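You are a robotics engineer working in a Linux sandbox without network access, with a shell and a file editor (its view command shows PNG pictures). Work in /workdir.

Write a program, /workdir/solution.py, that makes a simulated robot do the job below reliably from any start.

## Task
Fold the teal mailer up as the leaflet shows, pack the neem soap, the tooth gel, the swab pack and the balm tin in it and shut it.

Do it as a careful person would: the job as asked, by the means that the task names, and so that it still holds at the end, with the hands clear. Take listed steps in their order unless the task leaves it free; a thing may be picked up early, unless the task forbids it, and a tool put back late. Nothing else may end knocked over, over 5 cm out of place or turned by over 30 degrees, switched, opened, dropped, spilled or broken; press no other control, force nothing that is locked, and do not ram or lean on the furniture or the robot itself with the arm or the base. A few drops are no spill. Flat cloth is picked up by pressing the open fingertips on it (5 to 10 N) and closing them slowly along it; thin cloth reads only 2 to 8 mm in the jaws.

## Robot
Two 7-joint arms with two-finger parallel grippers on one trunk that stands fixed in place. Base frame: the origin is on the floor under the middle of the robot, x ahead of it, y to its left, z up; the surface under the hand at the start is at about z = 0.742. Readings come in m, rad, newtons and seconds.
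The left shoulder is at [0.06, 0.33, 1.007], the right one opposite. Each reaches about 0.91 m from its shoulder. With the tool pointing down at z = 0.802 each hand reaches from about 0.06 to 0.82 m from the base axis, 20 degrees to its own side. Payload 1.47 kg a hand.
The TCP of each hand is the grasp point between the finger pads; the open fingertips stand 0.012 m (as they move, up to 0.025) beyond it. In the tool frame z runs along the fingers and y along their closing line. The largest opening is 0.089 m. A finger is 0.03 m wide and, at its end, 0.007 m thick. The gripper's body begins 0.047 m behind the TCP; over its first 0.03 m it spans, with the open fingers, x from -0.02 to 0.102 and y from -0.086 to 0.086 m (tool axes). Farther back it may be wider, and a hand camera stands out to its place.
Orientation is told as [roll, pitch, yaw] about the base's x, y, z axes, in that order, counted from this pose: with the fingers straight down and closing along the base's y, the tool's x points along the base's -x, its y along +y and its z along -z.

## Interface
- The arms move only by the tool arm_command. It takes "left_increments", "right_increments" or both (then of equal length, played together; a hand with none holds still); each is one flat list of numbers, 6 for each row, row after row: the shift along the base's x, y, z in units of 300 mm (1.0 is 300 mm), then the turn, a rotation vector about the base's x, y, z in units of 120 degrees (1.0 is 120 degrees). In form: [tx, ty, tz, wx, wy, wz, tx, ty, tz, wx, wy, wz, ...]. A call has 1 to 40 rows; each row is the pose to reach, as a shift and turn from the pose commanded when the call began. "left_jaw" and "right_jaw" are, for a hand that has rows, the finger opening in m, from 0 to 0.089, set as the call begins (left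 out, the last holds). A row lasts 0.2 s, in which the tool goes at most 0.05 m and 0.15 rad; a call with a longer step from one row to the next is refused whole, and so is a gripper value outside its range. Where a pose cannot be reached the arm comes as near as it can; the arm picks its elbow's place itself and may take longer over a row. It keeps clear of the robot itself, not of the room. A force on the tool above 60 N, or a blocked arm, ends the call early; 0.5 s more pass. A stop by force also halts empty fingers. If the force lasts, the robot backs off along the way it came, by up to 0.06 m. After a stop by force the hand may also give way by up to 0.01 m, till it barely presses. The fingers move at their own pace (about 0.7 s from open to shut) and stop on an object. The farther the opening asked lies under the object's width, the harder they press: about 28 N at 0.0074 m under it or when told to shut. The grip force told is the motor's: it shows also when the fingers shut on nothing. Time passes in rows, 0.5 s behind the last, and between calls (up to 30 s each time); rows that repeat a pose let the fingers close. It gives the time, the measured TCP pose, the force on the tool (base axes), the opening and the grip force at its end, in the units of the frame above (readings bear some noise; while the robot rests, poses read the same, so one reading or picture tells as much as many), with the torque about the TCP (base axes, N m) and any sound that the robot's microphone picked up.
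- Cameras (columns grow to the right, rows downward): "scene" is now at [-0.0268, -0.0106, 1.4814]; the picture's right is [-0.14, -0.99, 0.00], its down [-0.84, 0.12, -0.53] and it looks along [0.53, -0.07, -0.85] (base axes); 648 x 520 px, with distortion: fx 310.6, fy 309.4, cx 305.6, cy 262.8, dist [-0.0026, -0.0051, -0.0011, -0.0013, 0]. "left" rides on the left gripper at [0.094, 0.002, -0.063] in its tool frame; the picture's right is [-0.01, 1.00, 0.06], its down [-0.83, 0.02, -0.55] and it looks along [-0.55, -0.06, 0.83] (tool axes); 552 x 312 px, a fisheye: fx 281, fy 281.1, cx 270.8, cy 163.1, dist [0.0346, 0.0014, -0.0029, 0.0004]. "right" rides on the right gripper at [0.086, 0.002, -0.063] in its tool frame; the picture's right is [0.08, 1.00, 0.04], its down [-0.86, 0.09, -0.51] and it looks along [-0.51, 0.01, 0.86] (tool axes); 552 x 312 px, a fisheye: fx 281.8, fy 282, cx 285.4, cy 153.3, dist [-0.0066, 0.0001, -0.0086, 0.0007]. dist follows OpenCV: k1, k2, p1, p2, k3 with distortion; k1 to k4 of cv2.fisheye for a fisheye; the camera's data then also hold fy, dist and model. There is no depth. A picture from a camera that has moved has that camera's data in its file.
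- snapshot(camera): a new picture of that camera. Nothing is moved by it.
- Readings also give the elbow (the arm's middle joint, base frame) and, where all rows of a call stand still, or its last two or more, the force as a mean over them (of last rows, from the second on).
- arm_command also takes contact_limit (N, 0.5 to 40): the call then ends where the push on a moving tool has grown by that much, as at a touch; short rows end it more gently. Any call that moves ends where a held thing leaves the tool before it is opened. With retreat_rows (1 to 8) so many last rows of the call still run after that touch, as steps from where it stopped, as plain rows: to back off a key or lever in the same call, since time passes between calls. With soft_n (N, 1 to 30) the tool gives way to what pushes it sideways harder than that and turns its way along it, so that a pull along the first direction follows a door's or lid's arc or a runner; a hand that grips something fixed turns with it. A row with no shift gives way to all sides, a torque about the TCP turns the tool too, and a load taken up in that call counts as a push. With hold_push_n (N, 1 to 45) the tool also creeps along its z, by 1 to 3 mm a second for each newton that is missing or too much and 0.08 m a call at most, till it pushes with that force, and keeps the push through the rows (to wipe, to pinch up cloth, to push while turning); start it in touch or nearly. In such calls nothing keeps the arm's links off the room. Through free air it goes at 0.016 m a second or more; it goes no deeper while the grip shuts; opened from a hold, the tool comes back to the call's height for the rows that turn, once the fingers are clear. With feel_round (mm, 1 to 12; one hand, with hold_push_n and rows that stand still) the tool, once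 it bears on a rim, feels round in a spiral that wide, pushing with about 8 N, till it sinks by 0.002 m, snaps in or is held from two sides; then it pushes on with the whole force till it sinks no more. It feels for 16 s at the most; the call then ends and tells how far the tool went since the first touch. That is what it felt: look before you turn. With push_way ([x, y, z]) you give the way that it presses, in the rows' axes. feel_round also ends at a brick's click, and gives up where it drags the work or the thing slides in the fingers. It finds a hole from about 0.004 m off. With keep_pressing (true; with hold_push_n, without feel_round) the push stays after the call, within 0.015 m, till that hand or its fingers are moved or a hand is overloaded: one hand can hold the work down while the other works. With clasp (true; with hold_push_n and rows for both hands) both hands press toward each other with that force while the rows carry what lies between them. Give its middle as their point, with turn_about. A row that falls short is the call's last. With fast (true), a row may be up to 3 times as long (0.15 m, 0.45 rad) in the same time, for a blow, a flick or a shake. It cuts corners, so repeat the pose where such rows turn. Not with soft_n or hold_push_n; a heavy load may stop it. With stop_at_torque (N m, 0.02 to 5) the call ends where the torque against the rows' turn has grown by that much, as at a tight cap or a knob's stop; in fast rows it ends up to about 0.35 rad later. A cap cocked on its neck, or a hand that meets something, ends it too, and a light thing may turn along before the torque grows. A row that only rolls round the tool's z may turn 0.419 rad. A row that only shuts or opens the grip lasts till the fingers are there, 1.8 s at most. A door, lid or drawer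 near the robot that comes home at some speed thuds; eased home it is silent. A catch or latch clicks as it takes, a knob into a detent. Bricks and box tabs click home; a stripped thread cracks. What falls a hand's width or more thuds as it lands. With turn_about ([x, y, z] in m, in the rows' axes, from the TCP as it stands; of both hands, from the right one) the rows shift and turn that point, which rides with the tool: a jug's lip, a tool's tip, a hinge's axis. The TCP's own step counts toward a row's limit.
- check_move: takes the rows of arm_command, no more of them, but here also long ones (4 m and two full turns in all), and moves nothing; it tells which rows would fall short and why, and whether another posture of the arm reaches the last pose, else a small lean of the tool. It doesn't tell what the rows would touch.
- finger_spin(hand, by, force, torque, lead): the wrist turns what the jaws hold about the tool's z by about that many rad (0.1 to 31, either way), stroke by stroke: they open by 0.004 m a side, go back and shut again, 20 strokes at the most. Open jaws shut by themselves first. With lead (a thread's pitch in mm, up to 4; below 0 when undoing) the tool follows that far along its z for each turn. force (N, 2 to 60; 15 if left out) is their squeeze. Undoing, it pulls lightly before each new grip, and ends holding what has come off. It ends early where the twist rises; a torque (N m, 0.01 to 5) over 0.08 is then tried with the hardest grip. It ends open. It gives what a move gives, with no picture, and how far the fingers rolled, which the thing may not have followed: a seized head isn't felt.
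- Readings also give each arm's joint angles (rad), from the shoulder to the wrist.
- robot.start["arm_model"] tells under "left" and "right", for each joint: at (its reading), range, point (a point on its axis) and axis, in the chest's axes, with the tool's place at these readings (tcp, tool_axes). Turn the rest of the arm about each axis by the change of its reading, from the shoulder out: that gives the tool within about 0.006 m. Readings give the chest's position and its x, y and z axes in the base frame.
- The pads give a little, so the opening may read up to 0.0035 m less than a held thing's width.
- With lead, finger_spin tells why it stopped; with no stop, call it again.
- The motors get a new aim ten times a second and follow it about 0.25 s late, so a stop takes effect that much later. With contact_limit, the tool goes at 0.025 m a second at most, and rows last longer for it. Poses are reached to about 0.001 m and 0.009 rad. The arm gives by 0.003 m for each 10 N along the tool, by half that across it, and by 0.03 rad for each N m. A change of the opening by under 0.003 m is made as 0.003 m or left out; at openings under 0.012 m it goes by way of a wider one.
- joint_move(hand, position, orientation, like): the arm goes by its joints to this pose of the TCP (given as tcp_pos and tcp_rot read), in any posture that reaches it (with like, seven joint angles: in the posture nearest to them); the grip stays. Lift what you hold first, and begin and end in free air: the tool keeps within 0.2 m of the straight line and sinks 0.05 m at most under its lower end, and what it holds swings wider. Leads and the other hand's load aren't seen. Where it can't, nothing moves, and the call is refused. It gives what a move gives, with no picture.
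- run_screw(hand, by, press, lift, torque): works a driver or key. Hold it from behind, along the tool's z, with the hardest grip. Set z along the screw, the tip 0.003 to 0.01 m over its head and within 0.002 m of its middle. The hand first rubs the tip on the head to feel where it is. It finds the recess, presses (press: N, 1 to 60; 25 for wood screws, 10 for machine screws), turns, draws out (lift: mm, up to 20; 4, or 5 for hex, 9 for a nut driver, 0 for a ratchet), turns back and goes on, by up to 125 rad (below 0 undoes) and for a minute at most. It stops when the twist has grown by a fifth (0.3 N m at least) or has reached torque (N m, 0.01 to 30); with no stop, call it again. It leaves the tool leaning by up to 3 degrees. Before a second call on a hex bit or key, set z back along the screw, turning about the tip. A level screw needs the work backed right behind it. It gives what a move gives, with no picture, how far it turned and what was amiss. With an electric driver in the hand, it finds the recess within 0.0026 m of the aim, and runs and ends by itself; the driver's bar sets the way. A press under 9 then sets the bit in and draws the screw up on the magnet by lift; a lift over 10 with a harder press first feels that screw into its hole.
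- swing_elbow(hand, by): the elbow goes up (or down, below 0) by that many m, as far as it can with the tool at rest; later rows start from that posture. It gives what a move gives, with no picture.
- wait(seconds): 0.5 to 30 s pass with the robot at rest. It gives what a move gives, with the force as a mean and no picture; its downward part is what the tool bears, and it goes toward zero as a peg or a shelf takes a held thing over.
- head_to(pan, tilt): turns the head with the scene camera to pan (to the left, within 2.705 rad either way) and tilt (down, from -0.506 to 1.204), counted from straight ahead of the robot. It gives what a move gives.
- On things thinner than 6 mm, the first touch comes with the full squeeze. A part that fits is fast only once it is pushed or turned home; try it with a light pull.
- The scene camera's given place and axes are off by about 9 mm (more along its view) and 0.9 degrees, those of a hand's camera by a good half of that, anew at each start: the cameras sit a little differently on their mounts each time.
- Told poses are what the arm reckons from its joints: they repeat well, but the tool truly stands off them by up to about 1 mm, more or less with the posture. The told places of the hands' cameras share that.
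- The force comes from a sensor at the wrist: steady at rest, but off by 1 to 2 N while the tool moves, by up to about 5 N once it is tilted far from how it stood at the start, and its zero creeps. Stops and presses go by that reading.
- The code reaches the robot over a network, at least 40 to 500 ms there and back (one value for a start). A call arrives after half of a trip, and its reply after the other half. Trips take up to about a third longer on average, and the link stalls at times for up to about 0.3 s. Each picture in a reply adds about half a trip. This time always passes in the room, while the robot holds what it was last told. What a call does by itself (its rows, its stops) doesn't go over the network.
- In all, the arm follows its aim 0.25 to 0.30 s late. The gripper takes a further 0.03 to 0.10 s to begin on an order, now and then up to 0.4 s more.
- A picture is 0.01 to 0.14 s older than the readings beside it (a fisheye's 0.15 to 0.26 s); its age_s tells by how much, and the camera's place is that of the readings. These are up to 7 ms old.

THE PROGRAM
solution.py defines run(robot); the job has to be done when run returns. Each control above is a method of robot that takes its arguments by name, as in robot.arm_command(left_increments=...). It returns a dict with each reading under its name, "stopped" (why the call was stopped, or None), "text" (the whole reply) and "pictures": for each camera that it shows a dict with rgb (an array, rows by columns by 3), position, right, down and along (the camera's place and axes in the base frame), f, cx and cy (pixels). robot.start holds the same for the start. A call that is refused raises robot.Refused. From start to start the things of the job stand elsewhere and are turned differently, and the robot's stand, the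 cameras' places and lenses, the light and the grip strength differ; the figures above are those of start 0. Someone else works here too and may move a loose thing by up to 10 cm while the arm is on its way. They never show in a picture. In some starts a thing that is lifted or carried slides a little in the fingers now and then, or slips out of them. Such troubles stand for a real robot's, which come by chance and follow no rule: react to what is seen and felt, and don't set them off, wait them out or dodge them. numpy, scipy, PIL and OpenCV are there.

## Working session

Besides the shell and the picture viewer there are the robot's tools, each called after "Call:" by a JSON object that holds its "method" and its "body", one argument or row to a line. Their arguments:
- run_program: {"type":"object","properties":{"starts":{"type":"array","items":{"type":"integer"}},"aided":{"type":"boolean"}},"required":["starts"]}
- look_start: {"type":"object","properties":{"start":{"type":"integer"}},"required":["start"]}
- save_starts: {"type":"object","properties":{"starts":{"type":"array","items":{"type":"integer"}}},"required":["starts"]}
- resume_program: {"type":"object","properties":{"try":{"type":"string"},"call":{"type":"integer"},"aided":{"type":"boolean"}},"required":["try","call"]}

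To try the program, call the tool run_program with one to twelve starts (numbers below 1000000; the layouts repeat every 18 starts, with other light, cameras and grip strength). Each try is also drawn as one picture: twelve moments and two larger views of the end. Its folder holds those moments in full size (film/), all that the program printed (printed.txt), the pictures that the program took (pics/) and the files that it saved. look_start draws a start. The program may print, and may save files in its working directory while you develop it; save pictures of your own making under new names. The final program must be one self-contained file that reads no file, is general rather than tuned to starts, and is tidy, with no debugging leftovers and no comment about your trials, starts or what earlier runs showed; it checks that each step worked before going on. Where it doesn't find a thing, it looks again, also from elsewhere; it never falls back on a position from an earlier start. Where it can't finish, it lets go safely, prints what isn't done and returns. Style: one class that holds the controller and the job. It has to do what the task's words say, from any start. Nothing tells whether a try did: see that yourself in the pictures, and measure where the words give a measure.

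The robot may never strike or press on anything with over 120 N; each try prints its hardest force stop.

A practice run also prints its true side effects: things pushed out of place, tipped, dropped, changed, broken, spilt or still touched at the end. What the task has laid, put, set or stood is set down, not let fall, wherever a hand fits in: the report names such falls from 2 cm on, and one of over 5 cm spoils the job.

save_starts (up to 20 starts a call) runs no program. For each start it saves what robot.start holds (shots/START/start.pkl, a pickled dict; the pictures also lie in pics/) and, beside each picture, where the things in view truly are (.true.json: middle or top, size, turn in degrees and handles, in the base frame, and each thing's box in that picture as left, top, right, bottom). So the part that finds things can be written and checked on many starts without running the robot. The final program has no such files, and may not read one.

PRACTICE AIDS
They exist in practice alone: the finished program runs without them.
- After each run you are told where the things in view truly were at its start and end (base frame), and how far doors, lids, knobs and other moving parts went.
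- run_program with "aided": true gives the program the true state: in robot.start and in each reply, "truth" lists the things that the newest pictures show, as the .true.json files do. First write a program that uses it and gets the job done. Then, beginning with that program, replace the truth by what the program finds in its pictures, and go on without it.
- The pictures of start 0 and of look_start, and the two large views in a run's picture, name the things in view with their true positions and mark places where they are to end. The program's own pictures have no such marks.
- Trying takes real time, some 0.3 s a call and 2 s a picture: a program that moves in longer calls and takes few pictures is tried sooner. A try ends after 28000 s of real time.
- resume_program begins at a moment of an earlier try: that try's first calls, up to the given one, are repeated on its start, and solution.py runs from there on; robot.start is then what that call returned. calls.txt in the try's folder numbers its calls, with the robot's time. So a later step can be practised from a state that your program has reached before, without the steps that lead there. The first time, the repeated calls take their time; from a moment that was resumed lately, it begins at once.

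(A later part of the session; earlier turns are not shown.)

```bash
cd /workdir && ls && wc -l src/*.py
```

```text
__pycache__
dev
la
lf
lg
ls_
mk.py
pics
runs
shots
solution.py
src
start0
tmp
  139 src/a_head.py
  134 src/b_motion.py
  211 src/c_vision.py
  170 src/d_survey.py
  140 src/e_goods.py
   73 src/f_slide.py
  226 src/g_fold.py
  101 src/h_pack.py
  127 src/i_shut.py
   57 src/y_job.py
  102 src/z_dev.py
    7 src/z_exp.py
 1487 total
```

```bash
cd /workdir && cat src/a_head.py src/b_motion.py
```

```text
"""Fold a flat roll-end mailer, pack four toiletries in it and shut it.

Lengths are in mm, angles in degrees, poses are 4x4 matrices in the base frame.
The mailer's frame lies on the table under the middle of its floor, with u to
the right, v toward the lid and z up.  A hand, or a side of the mailer, is named
by its sign: +1 is right, -1 is left.

A crease keeps only about 0.6 of the angle at which it was held, so each panel
that has to stand by itself is bent far past upright and held there a while.
"""
from functools import partial

import cv2
import numpy as np
from scipy.spatial.transform import Rotation

RIGHT, LEFT = 1, -1
HANDS = {RIGHT: "right", LEFT: "left"}
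U, V, Z = np.eye(3)

# The mailer: board thickness, creases round the floor, height of the walls.
BOARD, SIDE, END, WALL = 3.0, 98.2, 52.4, 49.0
RIM = WALL + BOARD / 2
LID = 102.0
SIDE_MIDDLE, INSIDE_U, INSIDE_V = 94.75, 89.8, 50.9
HUB = 37 * V  # the middle of the smallest circle round the flat blank
DWELL = 25    # rows for which a bent crease is held
TRIES = 5     # for each step of the job

# Its panels: parent, direction in which each lies from its crease, outline when flat.
EAR = [(94.8, 55.5), (141, 56), (144, 60), (144, 84), (120, 98.5), (94.8, 100)]
WING = [(87, 104.5), (95, 105.5), (105, 111), (117, 124), (128.5, 147), (128.5, 183), (87, 197.5)]
FLAP = [(83, 203.2), (83, 225), (79, 238), (71, 245), (60, 247)]
PANELS = {
    "floor": (None, V, [(SIDE, -END), (SIDE, END), (-SIDE, END), (-SIDE, -END)]),
    "front": ("floor", -V, [(94.8, -END), (94.8, -100.8), (-94.8, -100.8), (-94.8, -END)]),
    "back": ("floor", V, [(94.8, END), (94.8, 101.3), (-94.8, 101.3), (-94.8, END)]),
    "lid": ("back", V, [(87, 101.3), (87, 203.2), (-87, 203.2), (-87, 101.3)]),
    "flap": ("lid", V, FLAP + [(-u, v) for u, v in FLAP[::-1]]),
    **{(name, s): (parent, s * U, [(s * u, v) for u, v in outline])
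       for s in HANDS for name, parent, outline in (
           ("front ear", "front", [(u, -v) for u, v in EAR]),
           ("back ear", "back", EAR),
           ("wing", "lid", WING),
           ("outer", "floor", [(SIDE, -54), (147.2, -54), (147.2, 54), (SIDE, 54)]),
           ("top", ("outer", s), [(147.2, -50), (154.1, -50), (154.1, 50), (147.2, 50)]),
           ("inner", ("top", s), [(154.1, -50), (203, -46.5), (203, 46.5), (154.1, 50)]))},
}

# Colours: least and greatest hue, least saturation.  Sizes are nominal and get measured.
TEAL, BEIGE = (145, 200, 0.28), (-20, 100, 0.03)
SOAP, GEL, SWABS, TIN = "neem soap", "tooth gel", "swab pack", "balm tin"
COLOURS = {SOAP: (78, 135, 0.3), GEL: (-20, 20, 0.5), SWABS: (201, 250, 0.2), TIN: (28, 58, 0.6)}
SIZES = {SOAP: (68, 42, 20), GEL: (93, 27, 20), SWABS: (76, 36, 18), TIN: (48, 48, 18)}
# How each is gripped for packing: lean and shift toward the robot, away from the lid, and depth.
GRIPS = {SWABS: (17, 7, 10), SOAP: (15, 12, 8), TIN: (0, 0, 11), GEL: (0, 0, 11)}

# A finger: half its width, its thickness at the tip and 10 mm farther up.
FINGER_HALF, FINGER_TIP, FINGER_SHANK = 15.0, 7.0, 13.3
OPEN, JAW_STEP = 88.5, 3.1  # the widest opening of the jaws and the least change of it
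SHOULDERS = {s: np.array([60, -330 * s, 1007]) for s in HANDS}

# The map of the table: x and y of each cell.
CELL = 3
GRID = np.moveaxis(np.mgrid[100:1050:CELL, -700:700:CELL, 0:1], 0, -1)[:, :, 0].astype(float)


def pose(position=(0, 0, 0), turn=(0, 0, 0)):
    """The pose with this position and this rotation vector."""
    matrix = np.eye(4)
    matrix[:3, :3] = cv2.Rodrigues(np.radians(np.array(turn, float)))[0]
    matrix[:3, 3] = position
    return matrix


def about(point, turn):
    """The motion that turns by a rotation vector about a point."""
    return pose(point, turn) @ pose(-np.array(point, float))


def apply(matrix, points):
    return np.asarray(points, float) @ matrix[:3, :3].T + matrix[:3, 3]


def between(start, end):
    """The shift and the rotation vector from one pose to another."""
    turn = Rotation.from_matrix(end[:3, :3] @ start[:3, :3].T)
    return end[:3, 3] - start[:3, 3], np.degrees(turn.as_rotvec())


def heading(matrix):
    """How far a frame is turned from the one whose v points straight ahead."""
    return np.degrees(np.arctan2(matrix[1, 1], matrix[0, 1]))


def cos_sin(angle):
    return np.array([np.cos(np.radians(angle)), np.sin(np.radians(angle))])


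def unit(vectors):
    return vectors / (np.linalg.norm(vectors, axis=-1, keepdims=True) + 1e-12)


def tip_length(opening):
    """How far the fingertips stand beyond the TCP."""
    return np.sqrt(55.0 ** 2 - (opening / 2 - 9.0) ** 2) - 29.9


DOWN = pose(turn=180 * V)


def tool(u, v, z, yaw=0, lean=(0, 0), opening=0, spot=(0, 0, 0)):
    """The TCP pose that puts a spot of the fingers (tool axes, from between the tips) at u, v, z.

    At yaw 0 the jaws close along u and the camera is toward -v; lean tips the wrist toward +u, +v.
    """
    return (pose((u, v, z), (-lean[1], lean[0], 0)) @ pose(turn=(90 + yaw) * Z) @ DOWN
            @ pose(-np.array(spot, float) - tip_length(opening) * Z))


class MailerJob:
    """Drives the robot through the job.  A step that goes wrong raises RuntimeError."""

    def __init__(self, robot):
        self.robot = robot
        self.reading = robot.start
        self.arms = robot.start["arm_model"]
        self.aim = {s: self.measured(s) for s in HANDS}      # where each hand is told to be
        self.sag = {s: 0.0 for s in HANDS}                   # error of each hand's told height
        self.mounts = {name: np.zeros(6) for name in ("scene", "left", "right")}  # camera errors
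        self.table = 742.0                                   # height of the table top
        self.edge = None                                     # its near edge, x as a polynomial of y
        self.box = None                                      # pose of the mailer
        self.angles = {name: 0.0 for name in PANELS}         # its creases
        self.sizes = {name: np.array(size, float) for name, size in SIZES.items()}
        self.overbend = 157                                  # how far the back wall is pressed over
        self.pinch = 21.0                                    # how closely the wings are pinched to the lid
        self.carrying = None                                 # the hand that holds a good

    # ------------------------------------------------------------------ motion

    def measured(self, s):
        matrix = pose(1000 * np.array(self.reading[HANDS[s] + "_tcp_pos"]))
        matrix[:3, :3] = Rotation.from_euler("xyz", self.reading[HANDS[s] + "_tcp_rot"]).as_matrix()
        return matrix @ DOWN

    def opening(self, s):
        return 1000 * self.reading[HANDS[s] + "_gripper_width"]

    def fingertips(self, s):
        return apply(self.measured(s), tip_length(self.opening(s)) * Z) - self.sag[s] * Z

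    def at(self, *place, **how):
        """A tool pose given in the mailer's frame."""
        return self.box @ tool(*place, **how)

    def shifted(self, matrix, u=0, v=0, z=0):
        return pose(self.box[:3, :3] @ (u, v, z)) @ matrix

    def call(self, control, **arguments):
        """Run one control of the robot and return why it stopped early, if it did."""
        try:
            self.reading = getattr(self.robot, control)(**arguments)
        except self.robot.Refused as refusal:
            raise RuntimeError(f"a move was refused: {refusal}") from refusal
        short = [s for s in HANDS if HANDS[s] + " hand out of reach" in self.reading["text"]]
        for s in HANDS if self.reading["stopped"] else short:
            self.aim[s] = pose(-self.sag[s] * Z) @ self.measured(s)
        if short:
            raise RuntimeError(f"the {HANDS[short[0]]} hand fell short of its aim")
        return self.reading["stopped"]

    def move(self, paths, jaws=None, step=40, hold=0, touch=None):
        """Take hands along equally long lists of poses, at most step mm a row.

        hold adds rows at rest.  With touch (N) the move ends at a contact and returns True.
        """
        rows, last = [], dict(self.aim)
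        for goals in zip(*paths.values()):
            legs = {s: between(last[s], goal) for s, goal in zip(paths, goals)}
            count = int(max(max(np.linalg.norm(shift) / step, np.linalg.norm(turn) / 7.5)
                            for shift, turn in legs.values()) - 1e-6) + 1
            rows += [{s: pose(shift * part) @ about(last[s][:3, 3], turn * part) @ last[s]
                      for s, (shift, turn) in legs.items()} for part in np.arange(1, count + 1) / count]
            last = rows[-1]
        rows += [last] * hold
        options = {HANDS[s] + "_jaw": float(np.clip(width, 0, OPEN)) / 1000 for s, width in (jaws or {}).items()}
        if touch:
            options["contact_limit"] = touch
        while rows:
            batch, before = rows[:40], dict(self.aim)
            for s in batch[0]:
                legs = [between(self.aim[s], row[s]) for row in batch]
                options[HANDS[s] + "_increments"] = np.ravel([(shift / 300, turn / 120) for shift, turn in legs]).tolist()
            stopped = self.call("arm_command", **options)
            if not stopped:
                self.aim.update(batch[-1])
                rows = rows[40:]
            elif "left the tool" in stopped and not self.carrying:
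                # Card that springs off the fingers reads as a lost load: go on from that row.
                rows = [{**before, **row} for row in rows[min(int(stopped.split()[3]), len(batch)) - 1:]]
            elif touch and "left the tool" not in stopped:
                return True
            else:
                raise RuntimeError(stopped)
        return False

    def go(self, s, *path, jaw=None, **how):
        """move() for one hand; without a path it stays where it is."""
        return self.move({s: path or [self.aim[s]]}, None if jaw is None else {s: jaw}, **how)

    def reach(self, s, *path):
        """Go slowly where nothing should be in the way."""
        if self.go(s, *path, step=5, touch=6):
            raise RuntimeError(f"the {HANDS[s]} hand met something on its way")

    def posture(self, s, goal):
        """Joint angles that reach the goal with the elbow straight up, and how far they miss it."""
        arm = {key: np.array(value) for key, value in self.arms[HANDS[s]].items()}
        chest = np.array(self.reading["chest position"])
        points, axes = 1000 * (arm["point"] + chest), unit(arm["axis"])
        home = pose(1000 * (arm["tcp"] + chest), np.degrees(Rotation.from_matrix(arm["tool_axes"].T).as_rotvec()))
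        wrist = apply(goal, -250 * Z) - points[1]
        found = []
        for roll in (-2, 0, 2):
            joints = np.array([s * np.arctan2(wrist[1], wrist[0]), 0, 0, 2.1, 0, 1, roll])
            for _ in range(30):
                chain, lines = np.eye(4), []
                for point, axis, angle in zip(points, axes, np.degrees(joints - arm["at"])):
                    lines.append((apply(chain, point), chain[:3, :3] @ axis))
                    chain = chain @ about(point, axis * angle)
                reached = chain @ home
                shift, turn = between(reached, goal)
                slopes = np.array([[*np.cross(axis, reached[:3, 3] - point) / 1000, *axis] for point, axis in lines]).T
                slopes[:, 2] = 0
                change = slopes.T @ np.linalg.solve(slopes @ slopes.T + 1e-4 * np.eye(6), [*shift / 1000, *np.radians(turn)])
                joints = np.clip(joints + change / max(1, abs(change).max() / 0.3), *arm["range"].T)
                if abs(change).max() < 1e-3:
                    break
            found.append((joints, np.linalg.norm(shift) + np.linalg.norm(turn)))
        return min(found, key=lambda entry: round(entry[1]) + abs(entry[0][4]) / 10)

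    def swing(self, s, goal):
        """Go through free air by the joints, which also unwinds the wrist."""
        shift, turn = between(self.aim[s], goal)
        if np.linalg.norm(shift) + np.linalg.norm(turn) < 1:
            return
        angles = Rotation.from_matrix((goal @ DOWN)[:3, :3]).as_euler("xyz")
        stopped = self.call("joint_move", hand=HANDS[s], position=((goal[:3, 3] + self.sag[s] * Z) / 1000).tolist(),
                            orientation=angles.tolist(), like=self.posture(s, goal)[0].tolist())
        if stopped:
            raise RuntimeError(stopped)
        self.aim[s] = goal

    def stand_back(self, *hands):
        """Take hands up and out of the head camera's view of the table."""
        for s in hands or HANDS:
            self.swing(s, pose((340, -400 * s, self.table + 260), -60 * s * Z) @ DOWN)

    def lookout(self, s):
        """The pose beside the half-folded mailer in which a hand waits, with its camera on the mailer."""
        return self.at(230 * s, 0, 120, yaw=-90 * s, lean=(70 * s, 0))

    def beside(self, s, matrix):
        """The pose with the fingertips of lookout(), turned like the given one."""
        return pose(apply(self.lookout(s) - matrix, tip_length(0) * Z)) @ matrix

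    def come_in(self, s, *path, **how):
        self.swing(s, self.beside(s, path[0]))
        self.go(s, *path, **how)

    def withdraw(self, s, *path):
        self.go(s, *path, self.beside(s, (self.aim[s], *path)[-1]))
```

```bash
cd /workdir && cat src/c_vision.py src/d_survey.py
```

```text
    # ------------------------------------------------------------------ vision

    def snap(self, name):
        shot = dict(self.robot.snapshot(camera=name)["pictures"][name], name=name)
        shot["rgb"] = cv2.GaussianBlur(shot["rgb"].astype(np.float32) / 255, (0, 0), 0.7)
        shot["pose"] = pose(1000 * np.array(shot["position"]))
        shot["pose"][:3, :3] = np.transpose([shot["right"], shot["down"], shot["along"]])
        return shot

    def camera(self, shot, mounts=None):
        error = (mounts or self.mounts)[shot["name"]]
        return shot["pose"] @ pose(error[:3], error[3:])

    @staticmethod
    def project(shot, camera, points):
        x, y, z = np.moveaxis(apply(np.linalg.inv(camera), points), -1, 0)
        k = shot["dist"]
        if shot["model"] == "fisheye":
            radius = np.hypot(x, y) + 1e-9
            angle = np.minimum(np.arctan2(radius, z), 1.4)
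            scale = angle * np.polyval([*k[::-1], 1], angle ** 2) / radius
            a, b = x * scale, y * scale
        else:
            x, y = np.clip([x, y] / np.maximum(z, 1), -1.5, 1.5)
            square = x * x + y * y
            scale = np.polyval([k[4], k[1], k[0], 1], square)
            a = x * scale + 2 * k[2] * x * y + k[3] * (square + 2 * x * x)
            b = y * scale + 2 * k[3] * x * y + k[2] * (square + 2 * y * y)
        return np.stack([shot["cx"] + shot["f"] * a, shot["cy"] + shot["fy"] * b], -1)

    @staticmethod
    def sample(image, pixels):
        pixels = pixels.astype(np.float32)
        return cv2.remap(image, pixels[..., 0], pixels[..., 1], cv2.INTER_LINEAR)

    @staticmethod
    def coloured(image, colour):
        low, high, least = colour
        hue, saturation, value = np.moveaxis(cv2.cvtColor(image, cv2.COLOR_RGB2HSV), -1, 0)
        return (((hue - low) % 360 < high - low) & (saturation > least) & (value > 0.06)).astype(np.uint8)

    def from_above(self, shot, height):
        """The picture as a map of the plane at a height over the table, on GRID."""
        return self.sample(shot["rgb"], self.project(shot, self.camera(shot), GRID + (self.table + height) * Z))

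    def fit(self, trace, start, spread, reaches=(8, 5, 3, 2, 2)):
        """Adjust parameters until a model's outline lies on the edges in the pictures.

        trace(x) yields, for each picture, an image that is about 1 on the thing and 0 beside it,
        a function from parameters to the pixels of the outline, and the outward normals there.
        Returns the parameters and the share of the outline that was found.
        """
        start, spread = np.array(start, float), np.array(spread, float)
        x, share = start.copy(), 0.0
        for reach in reaches:
            slopes, gaps, count = [np.zeros((0, len(x)))], [[]], 0
            offsets = np.arange(-reach - 1.5, reach + 1.6, 0.5)
            for image, outline, normals in trace(x):
                pixels = outline(x)
                in_view = np.all((pixels > reach + 2) & (pixels < np.array(image.shape[::-1]) - reach - 3), axis=1)
                if not in_view.any():
                    continue
                profile = self.sample(image, pixels[:, None] + offsets[:, None] * normals[:, None])
                fall = profile[:, :-4] - profile[:, 4:]
                peaks = fall[:, 1:-1] * (fall[:, 1:-1] >= np.maximum(np.maximum(fall[:, :-2], fall[:, 2:]), 0.12))
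                best = np.argmax(peaks * (1 - 0.4 * abs(offsets[3:-3]) / reach), axis=1)
                before, peak, after = (fall[np.arange(len(best)), best + k] for k in range(3))
                found = in_view & peaks.any(axis=1)
                gaps.append((offsets[best + 3] + 0.25 * (after - before) / (2 * peak - before - after + 1e-9))[found])
                slopes.append(np.transpose([100 * np.sum((outline(x + nudge / 100) - pixels) * normals, axis=1)
                                            for nudge in np.diag(spread)])[found])
                count += in_view.sum()
            slopes, gaps = np.concatenate(slopes), np.concatenate(gaps)
            change = np.zeros(len(x))
            for _ in range(6):
                weighted = slopes.T / (1 + ((gaps - slopes @ change) * 4 / reach) ** 2) * (2 / reach) ** 2
                change = np.linalg.solve(weighted @ slopes + np.eye(len(x)), weighted @ gaps - (x - start) / spread)
            x += change * spread
            share = np.sum(abs(gaps - slopes @ change) < 1.5) / max(count, 1)
        return x, share

    @staticmethod
    def panel_poses(box, angles):
        """For each panel, the motion from its outline when flat to its middle plane now."""
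        poses = {None: box @ pose(BOARD / 2 * Z)}
        for name, (parent, outward, outline) in PANELS.items():
            axis = np.array([outward[1], -outward[0], 0])
            poses[name] = poses[parent] @ about((*outline[0], 0), angles[name] * axis)
        return poses

    @staticmethod
    def depth(poses, eye, rays):
        """How far each ray from the eye goes until it meets a panel."""
        nearest = np.full(len(rays), np.inf)
        for name, (_, _, outline) in PANELS.items():
            origin, local = apply(np.linalg.inv(poses[name]), eye), rays @ poses[name][:3, :3]
            way = (np.sign(origin[2]) * BOARD / 2 - origin[2]) / (local[:, 2] + 1e-12)
            corners = np.array(outline, float)
            to_hit = (origin + way[:, None] * local)[:, None, :2] - corners
            edges = np.roll(corners, -1, axis=0) - corners
            sides = edges[:, 0] * to_hit[..., 1] - edges[:, 1] * to_hit[..., 0]
            hit = (way > 0) & (np.all(sides > 0, axis=1) | np.all(sides < 0, axis=1))
            nearest[hit] = np.minimum(nearest, way)[hit]
        return nearest

    def trace_mailer(self, shot, model, x):
        """The visible outline of the mailer, for fit(); model(x) gives its panels and the camera errors."""
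        poses, mounts = model(x)
        camera = self.camera(shot, mounts)
        eye, index, marks, along, outward = camera[:3, 3], [], [], [], []
        for number, (name, (_, _, outline)) in enumerate(PANELS.items()):
            face = np.sign(apply(np.linalg.inv(poses[name]), eye)[2]) * BOARD / 2
            corners = np.array([(u, v, face) for u, v in outline])
            for a, b in zip(corners, np.roll(corners, -1, axis=0)):
                count = round(np.linalg.norm(b - a) / 6)
                index += [number] * count
                marks += [(*(a + (b - a) * (k + 0.5) / count), 1) for k in range(count)]
                along += [poses[name][:3, :3] @ unit(b - a)] * count
                outward += [poses[name][:3, :3] @ (a - corners.mean(axis=0))] * count
        index, marks, along = np.array(index), np.array(marks), np.array(along)

        def placed(panels):
            return np.einsum("nij,nj->ni", np.array([panels[name][:3] for name in PANELS])[index], marks)

        points = placed(poses)
        far = np.linalg.norm(points - eye, axis=1)
        beside = unit(np.cross(points - eye, along))
        beside *= np.sign(np.sum(beside * outward, axis=1, keepdims=True))
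        shown = ((self.depth(poses, eye, unit(points - eye)) > far - 2)
                 & (self.depth(poses, eye, unit(points + 6 * beside - eye)) > far + 15))
        pixels = self.project(shot, camera, points)
        normals = unit(self.project(shot, camera, points + along) - pixels)[:, ::-1] * (1, -1)
        normals *= np.sign(np.sum(normals * (self.project(shot, camera, points + beside) - pixels), axis=1, keepdims=True))

        def outline_at(values):
            panels, errors = model(values)
            return self.project(shot, self.camera(shot, errors), placed(panels)[shown])

        teal = shot["rgb"] @ np.float32([-1, 0.5, 0.5]) / (cv2.blur(shot["rgb"].sum(axis=2), (61, 61)) + 0.1)
        return teal / 0.2, outline_at, normals[shown]

    def footprint(self, box, eye=None):
        """The mailer as a mask on GRID, seen from straight above or cast on the table from an eye."""
        mask, poses = np.zeros(GRID.shape[:2], np.uint8), self.panel_poses(box, self.angles)
        for name, (_, _, outline) in PANELS.items():
            points = apply(poses[name], [(u, v, 0) for u, v in outline])
            if eye is not None:
                points = eye + (points - eye) * (eye[2] - self.table) / (eye[2] - points[:, 2:])
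            cv2.fillConvexPoly(mask, np.round((points - GRID[0, 0])[:, 1::-1] / CELL).astype(np.int32), 1)
        return mask

    def search_mailer(self, shot):
        """The mailer's rough pose, from its teal shape anywhere on the table."""
        teal = self.coloured(self.from_above(shot, 0), TEAL).astype(np.float32)
        matches = []
        for yaw in range(0, 360, 4) if self.angles["front"] < 40 else range(-150, -29, 4):
            box = pose((500, 0, self.table), yaw * Z)
            mask = self.footprint(box, self.camera(shot)[:3, 3])
            halo = cv2.dilate(mask, np.ones((9, 9)))
            column, row, width, height = cv2.boundingRect(halo)
            template = (2.0 * mask - halo)[row:row + height, column:column + width].astype(np.float32)
            _, score, _, place = cv2.minMaxLoc(cv2.matchTemplate(teal, template, cv2.TM_CCORR))
            shift = CELL * np.array([place[1] - row, place[0] - column, 0])
            matches.append((score - 0.4 * mask.sum(), pose(shift) @ box))
        return max(matches, key=lambda match: match[0])[1]

    def fit_mailer(self, shots, box, angles):
        """Refine the mailer's pose and the angles of its half-folded creases; also returns the share found."""
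        creases = [name for name, angle in angles.items() if angle % 90]

        def unpack(x):
            return box @ pose((x[0], x[1], 0), x[2] * Z), {**angles, **dict(zip(creases, x[3:]))}

        def model(x):
            return self.panel_poses(*unpack(x)), self.mounts

        best, share = self.fit(lambda x: [self.trace_mailer(shot, model, x) for shot in shots],
                               [0, 0, 0, *(angles[name] for name in creases)],
                               [8, 8, 4] + [6] * len(creases), (10, 6, 4, 3, 2))
        return (*unpack(best), share)

    def misfit(self, shots, box, angles, share):
        """How badly a fit explains the pictures, by its outline and by the area where its silhouette and the teal differ."""
        poses, area = self.panel_poses(box, angles), 0
        for shot in shots:
            silhouette = np.zeros(shot["rgb"].shape[:2], np.uint8)
            for name, (_, _, outline) in PANELS.items():
                corners = np.array([(u, v, 0) for u, v in outline])
                border = np.linspace(corners, np.roll(corners, -1, axis=0), 6, axis=1).reshape(-1, 3)
                pixels = self.project(shot, self.camera(shot), apply(poses[name], border))
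                cv2.fillPoly(silhouette, [np.round(pixels).astype(np.int32)], 1)
            pixel = np.linalg.norm((shot["pose"] - self.box)[:3, 3]) / shot["f"]
            area += np.sum(silhouette != self.coloured(shot["rgb"], TEAL)) * pixel ** 2
        return area / len(shots) / 20000 - share

    def calibrate(self, shots):
        """Find how the cameras sit on their mounts, with the flat blank as the target."""
        def unpack(x):
            return self.box @ pose((x[0], x[1], 0), x[2] * Z), dict(zip(self.mounts, x[3:].reshape(3, 6)))

        def model(x):
            box, mounts = unpack(x)
            return self.panel_poses(box, self.angles), mounts

        best, share = self.fit(lambda x: [self.trace_mailer(shot, model, x) for shot in shots], np.zeros(21),
                               [20, 20, 5] + [8, 8, 8, 1, 1, 1] * 3, (24, 18, 12, 8, 5, 3, 2, 2))
        if share < 0.6:
            raise RuntimeError("the cameras do not agree on the blank")
        self.box, self.mounts = unpack(best)
        return share

    def find_edge(self, shot):
        """The table's near edge: the straight line along which the picture turns from dark to bright."""
        bright = self.from_above(shot, 0).sum(axis=2)
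        x, y = np.meshgrid(np.arange(190.0, 600.0), np.arange(-400.0, 400.0, 8), indexing="ij")
        lines = []
        for slope in np.arange(-0.45, 0.45, 0.01):
            cells = (np.stack([y, x + slope * y], -1) - GRID[0, 0, 1::-1]) / CELL
            strips = self.sample(bright, cells)
            rise = np.median(strips[6:] - strips[:-6], axis=1)
            lines.append((rise.max(), slope, rise))
        strongest, slope, rise = max(lines, key=lambda line: line[0])
        if strongest < 0.03:
            raise RuntimeError("the table's edge was not found")
        # The table's side shows as a second step just short of the top's own edge.
        steps = [k for k in range(rise.argmax(), min(rise.argmax() + 22, len(rise) - 1))
                 if rise[k] >= max(rise[k - 1], rise[k + 1], 0.25 * strongest)]
        return np.poly1d([slope, x[steps[-1] + 3, 0]])

    def masks(self, image, name):
        """Two guesses at a good's pixels: its colour, and all that joins this and is not table, such as glare."""
        own = cv2.medianBlur(self.coloured(image, COLOURS[name]), 3)
        tint = image / (image.sum(axis=2, keepdims=True) + 0.001)
        table = np.median([*tint[self.coloured(image, BEIGE) > 0][::50], tint[0, 0]], axis=0)
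        labels = cv2.connectedComponents(own | (np.linalg.norm(tint - table, axis=2) > 0.06))[1]
        return own, own | cv2.erode(np.isin(labels, labels[own > 0]).astype(np.uint8), None)

    def spot_goods(self, shot, names, floor=0.0):
        """Rough poses (u along the length, origin under the middle) of the named goods that a picture shows."""
        view, inward = self.from_above(shot, floor + 13), GRID[..., 0] - self.edge(GRID[..., 1])
        goods = {}
        for name in names:
            length, width, _ = self.sizes[name]
            matches = []
            for mask in self.masks(view, name) * ((inward > -30) & (inward < 560)):
                for operation, size in ((cv2.MORPH_CLOSE, 5), (cv2.MORPH_OPEN, 3), (cv2.MORPH_CLOSE, 15)):
                    mask = cv2.morphologyEx(mask, operation, cv2.getStructuringElement(cv2.MORPH_ELLIPSE, (size, size)))
                for contour in cv2.findContours(mask, cv2.RETR_EXTERNAL, cv2.CHAIN_APPROX_SIMPLE)[0]:
                    middle, sides, turn = cv2.minAreaRect((contour[:, 0, ::-1] * CELL + GRID[0, 0, :2]).astype(np.float32))
                    misfit = abs(max(sides) - length) + abs(min(sides) - width)
                    if misfit < 0.5 * (length + width):
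                        matches.append((misfit, pose((*middle, self.table + floor), (turn + 90 * (sides[1] > sides[0])) * Z)))
            if matches:
                goods[name] = min(matches, key=lambda match: match[0])[1]
        return goods

    def fit_good(self, shot, name, good, spread):
        """Refine a good's pose and size; spread gives the freedom of shift, turn and scale (percent)."""
        if name == TIN:
            rim = cos_sin(np.arange(0, 360, 15)).T / 2
        else:
            rim = np.array([(1, 1), (-1, 1), (-1, -1), (1, -1)]) / 2
        corners = np.array([(*corner, z) for corner in rim for z in (0, 1)])

        def unpack(x):
            return good @ pose(x[:3], x[3:6]), self.sizes[name] * (1 + x[6] / 100 * (U + V))

        def pixels(x):
            placed, size = unpack(x)
            return self.project(shot, self.camera(shot), apply(placed, corners * size))

        def silhouette(mask):
            near, image = np.zeros((2, *mask.shape), np.uint8)
            cv2.fillConvexPoly(near, cv2.convexHull(pixels(np.zeros(7)).astype(np.int32)), 1)
            blob = cv2.findNonZero(cv2.morphologyEx(cv2.dilate(near, np.ones((41, 41))) * mask, cv2.MORPH_OPEN, None))
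            if blob is not None:
                cv2.fillConvexPoly(image, cv2.convexHull(blob), 1)
            return cv2.GaussianBlur(image.astype(np.float32), (0, 0), 1)

        def trace(image, x):
            points = pixels(x)
            hull = cv2.convexHull(points.astype(np.float32), returnPoints=False)[:, 0]
            marks, normals = [], []
            for a, b in zip(hull, np.roll(hull, -1)):
                count = 1 + int(np.linalg.norm(points[b] - points[a]) / 4)
                marks += [corners[a] + (corners[b] - corners[a]) * (k + 0.5) / count for k in range(count)]
                normals += [unit(points[b] - points[a])[::-1] * (1, -1)] * count

            def outline_at(values):
                placed, size = unpack(values)
                return self.project(shot, self.camera(shot), apply(placed, marks * size))

            yield image, outline_at, np.array(normals)

        best, share = max((self.fit(partial(trace, silhouette(mask)), np.zeros(7), np.add(spread, 0.01), (16, 12, 8, 5, 3, 3))
                           for mask in self.masks(shot["rgb"], name)), key=lambda fit: fit[1])
        return (*unpack(best), share)

    # ------------------------------------------------------------------ survey

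    def look_for_blank(self):
        """Turn the head until it sees the flat blank, and return its rough pose."""
        for pan in (0, 0.3, -0.3):
            self.call("head_to", pan=pan, tilt=1.0)
            shot = self.snap("scene")
            box = self.search_mailer(shot)
            if self.coloured(self.from_above(shot, 0), TEAL)[self.footprint(box) > 0].mean() > 0.7:
                return box
        raise RuntimeError("the flat mailer was not found")

    def survey(self):
        """Find the table's height by touch, then the errors of the cameras and the table's edge."""
        self.stand_back()
        self.box = self.look_for_blank()
        middle, heights, shots = apply(self.box, HUB), {}, []
        for s in HANDS:
            way = (SHOULDERS[s] - middle) * (1, 1, 0)

            def over(toward, height, yaw):
                return pose(middle + toward * unit(way) + height * Z, -s * yaw * Z) @ DOWN

            self.swing(s, over(60, 100, 40))
            self.go(s, over(60, 50, 40), jaw=0, step=15, hold=1)
            if not self.go(s, over(60, 0, 40), step=2.5, touch=4):
                raise RuntimeError("the table was not felt")
            heights[s] = self.fingertips(s)[2] + self.sag[s] - BOARD
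            self.go(s, over(60, 120, 40), jaw=OPEN)
            nearer = max(40, np.linalg.norm(way) - 520)
            for view in (over(nearer, 210, 10), over(nearer + 60, 130, 90), over(nearer, 210, 175)):
                self.swing(s, view)
                self.go(s, hold=1)
                shots.append(self.snap(HANDS[s]))
            self.stand_back(s)
        shots.append(self.snap("scene"))
        if np.linalg.norm(between(self.search_mailer(shots[-1]), self.box)[0]) > 8 or np.ptp([*heights.values()]) > 2.5:
            raise RuntimeError("the blank moved while it was measured")
        self.table = np.mean([*heights.values()])
        self.sag = {s: heights[s] - self.table for s in HANDS}
        self.aim = {s: pose(-self.sag[s] * Z) @ self.measured(s) for s in HANDS}
        self.box = self.search_mailer(shots[0])
        self.calibrate(shots)
        self.edge = self.find_edge(shots[-1])

    def locate(self, *states, hands=()):
        """Measure where the mailer is and which of some states (crease angles) it is in."""
        for _ in range(2):
            shots = [self.snap(name) for name in ("scene", *(HANDS[s] for s in hands))]

            def fits(start):
                return [self.fit_mailer(shots, start, {**self.angles, **state}) for state in states or [{}]]

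            def best(*choice):
                return min(choice, key=lambda fit: self.misfit(shots, *fit))

            box, angles, share = here = best(*fits(self.box))
            anywhere = self.search_mailer(shots[0])
            if max(map(np.linalg.norm, between(box, anywhere))) > 5:
                box, angles, share = best(here, *fits(anywhere))
            if share > 0.45:
                if hands:  # their cameras are nearer, so the head camera learns from them
                    alone = self.fit_mailer(shots[:1], box, angles)[0]
                    self.mounts["scene"][:3] += np.clip((box - alone)[:3, 3], -1, 1) @ shots[0]["pose"][:3, :3]
                self.box = box
                self.angles.update({name: angles[name] for name in ("back", *(states[0] if states else ()))})
                return
        raise RuntimeError("the mailer does not look as it should")

    def confirm_place(self):
        """Once a hand is on the mailer, make sure that nobody moved it meanwhile."""
        expected = self.box
        self.locate()
        shift, turn = between(expected, self.box)
        if np.linalg.norm(shift) > 8 or np.linalg.norm(turn) > 4:
            raise RuntimeError("the mailer has moved")

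    def inspect(self, *states):
        """locate() with all three cameras."""
        for s in HANDS:
            self.swing(s, self.lookout(s))
        self.move({s: [self.aim[s]] for s in HANDS}, dict.fromkeys(HANDS, OPEN), hold=2)
        self.locate(*states, hands=HANDS)
```

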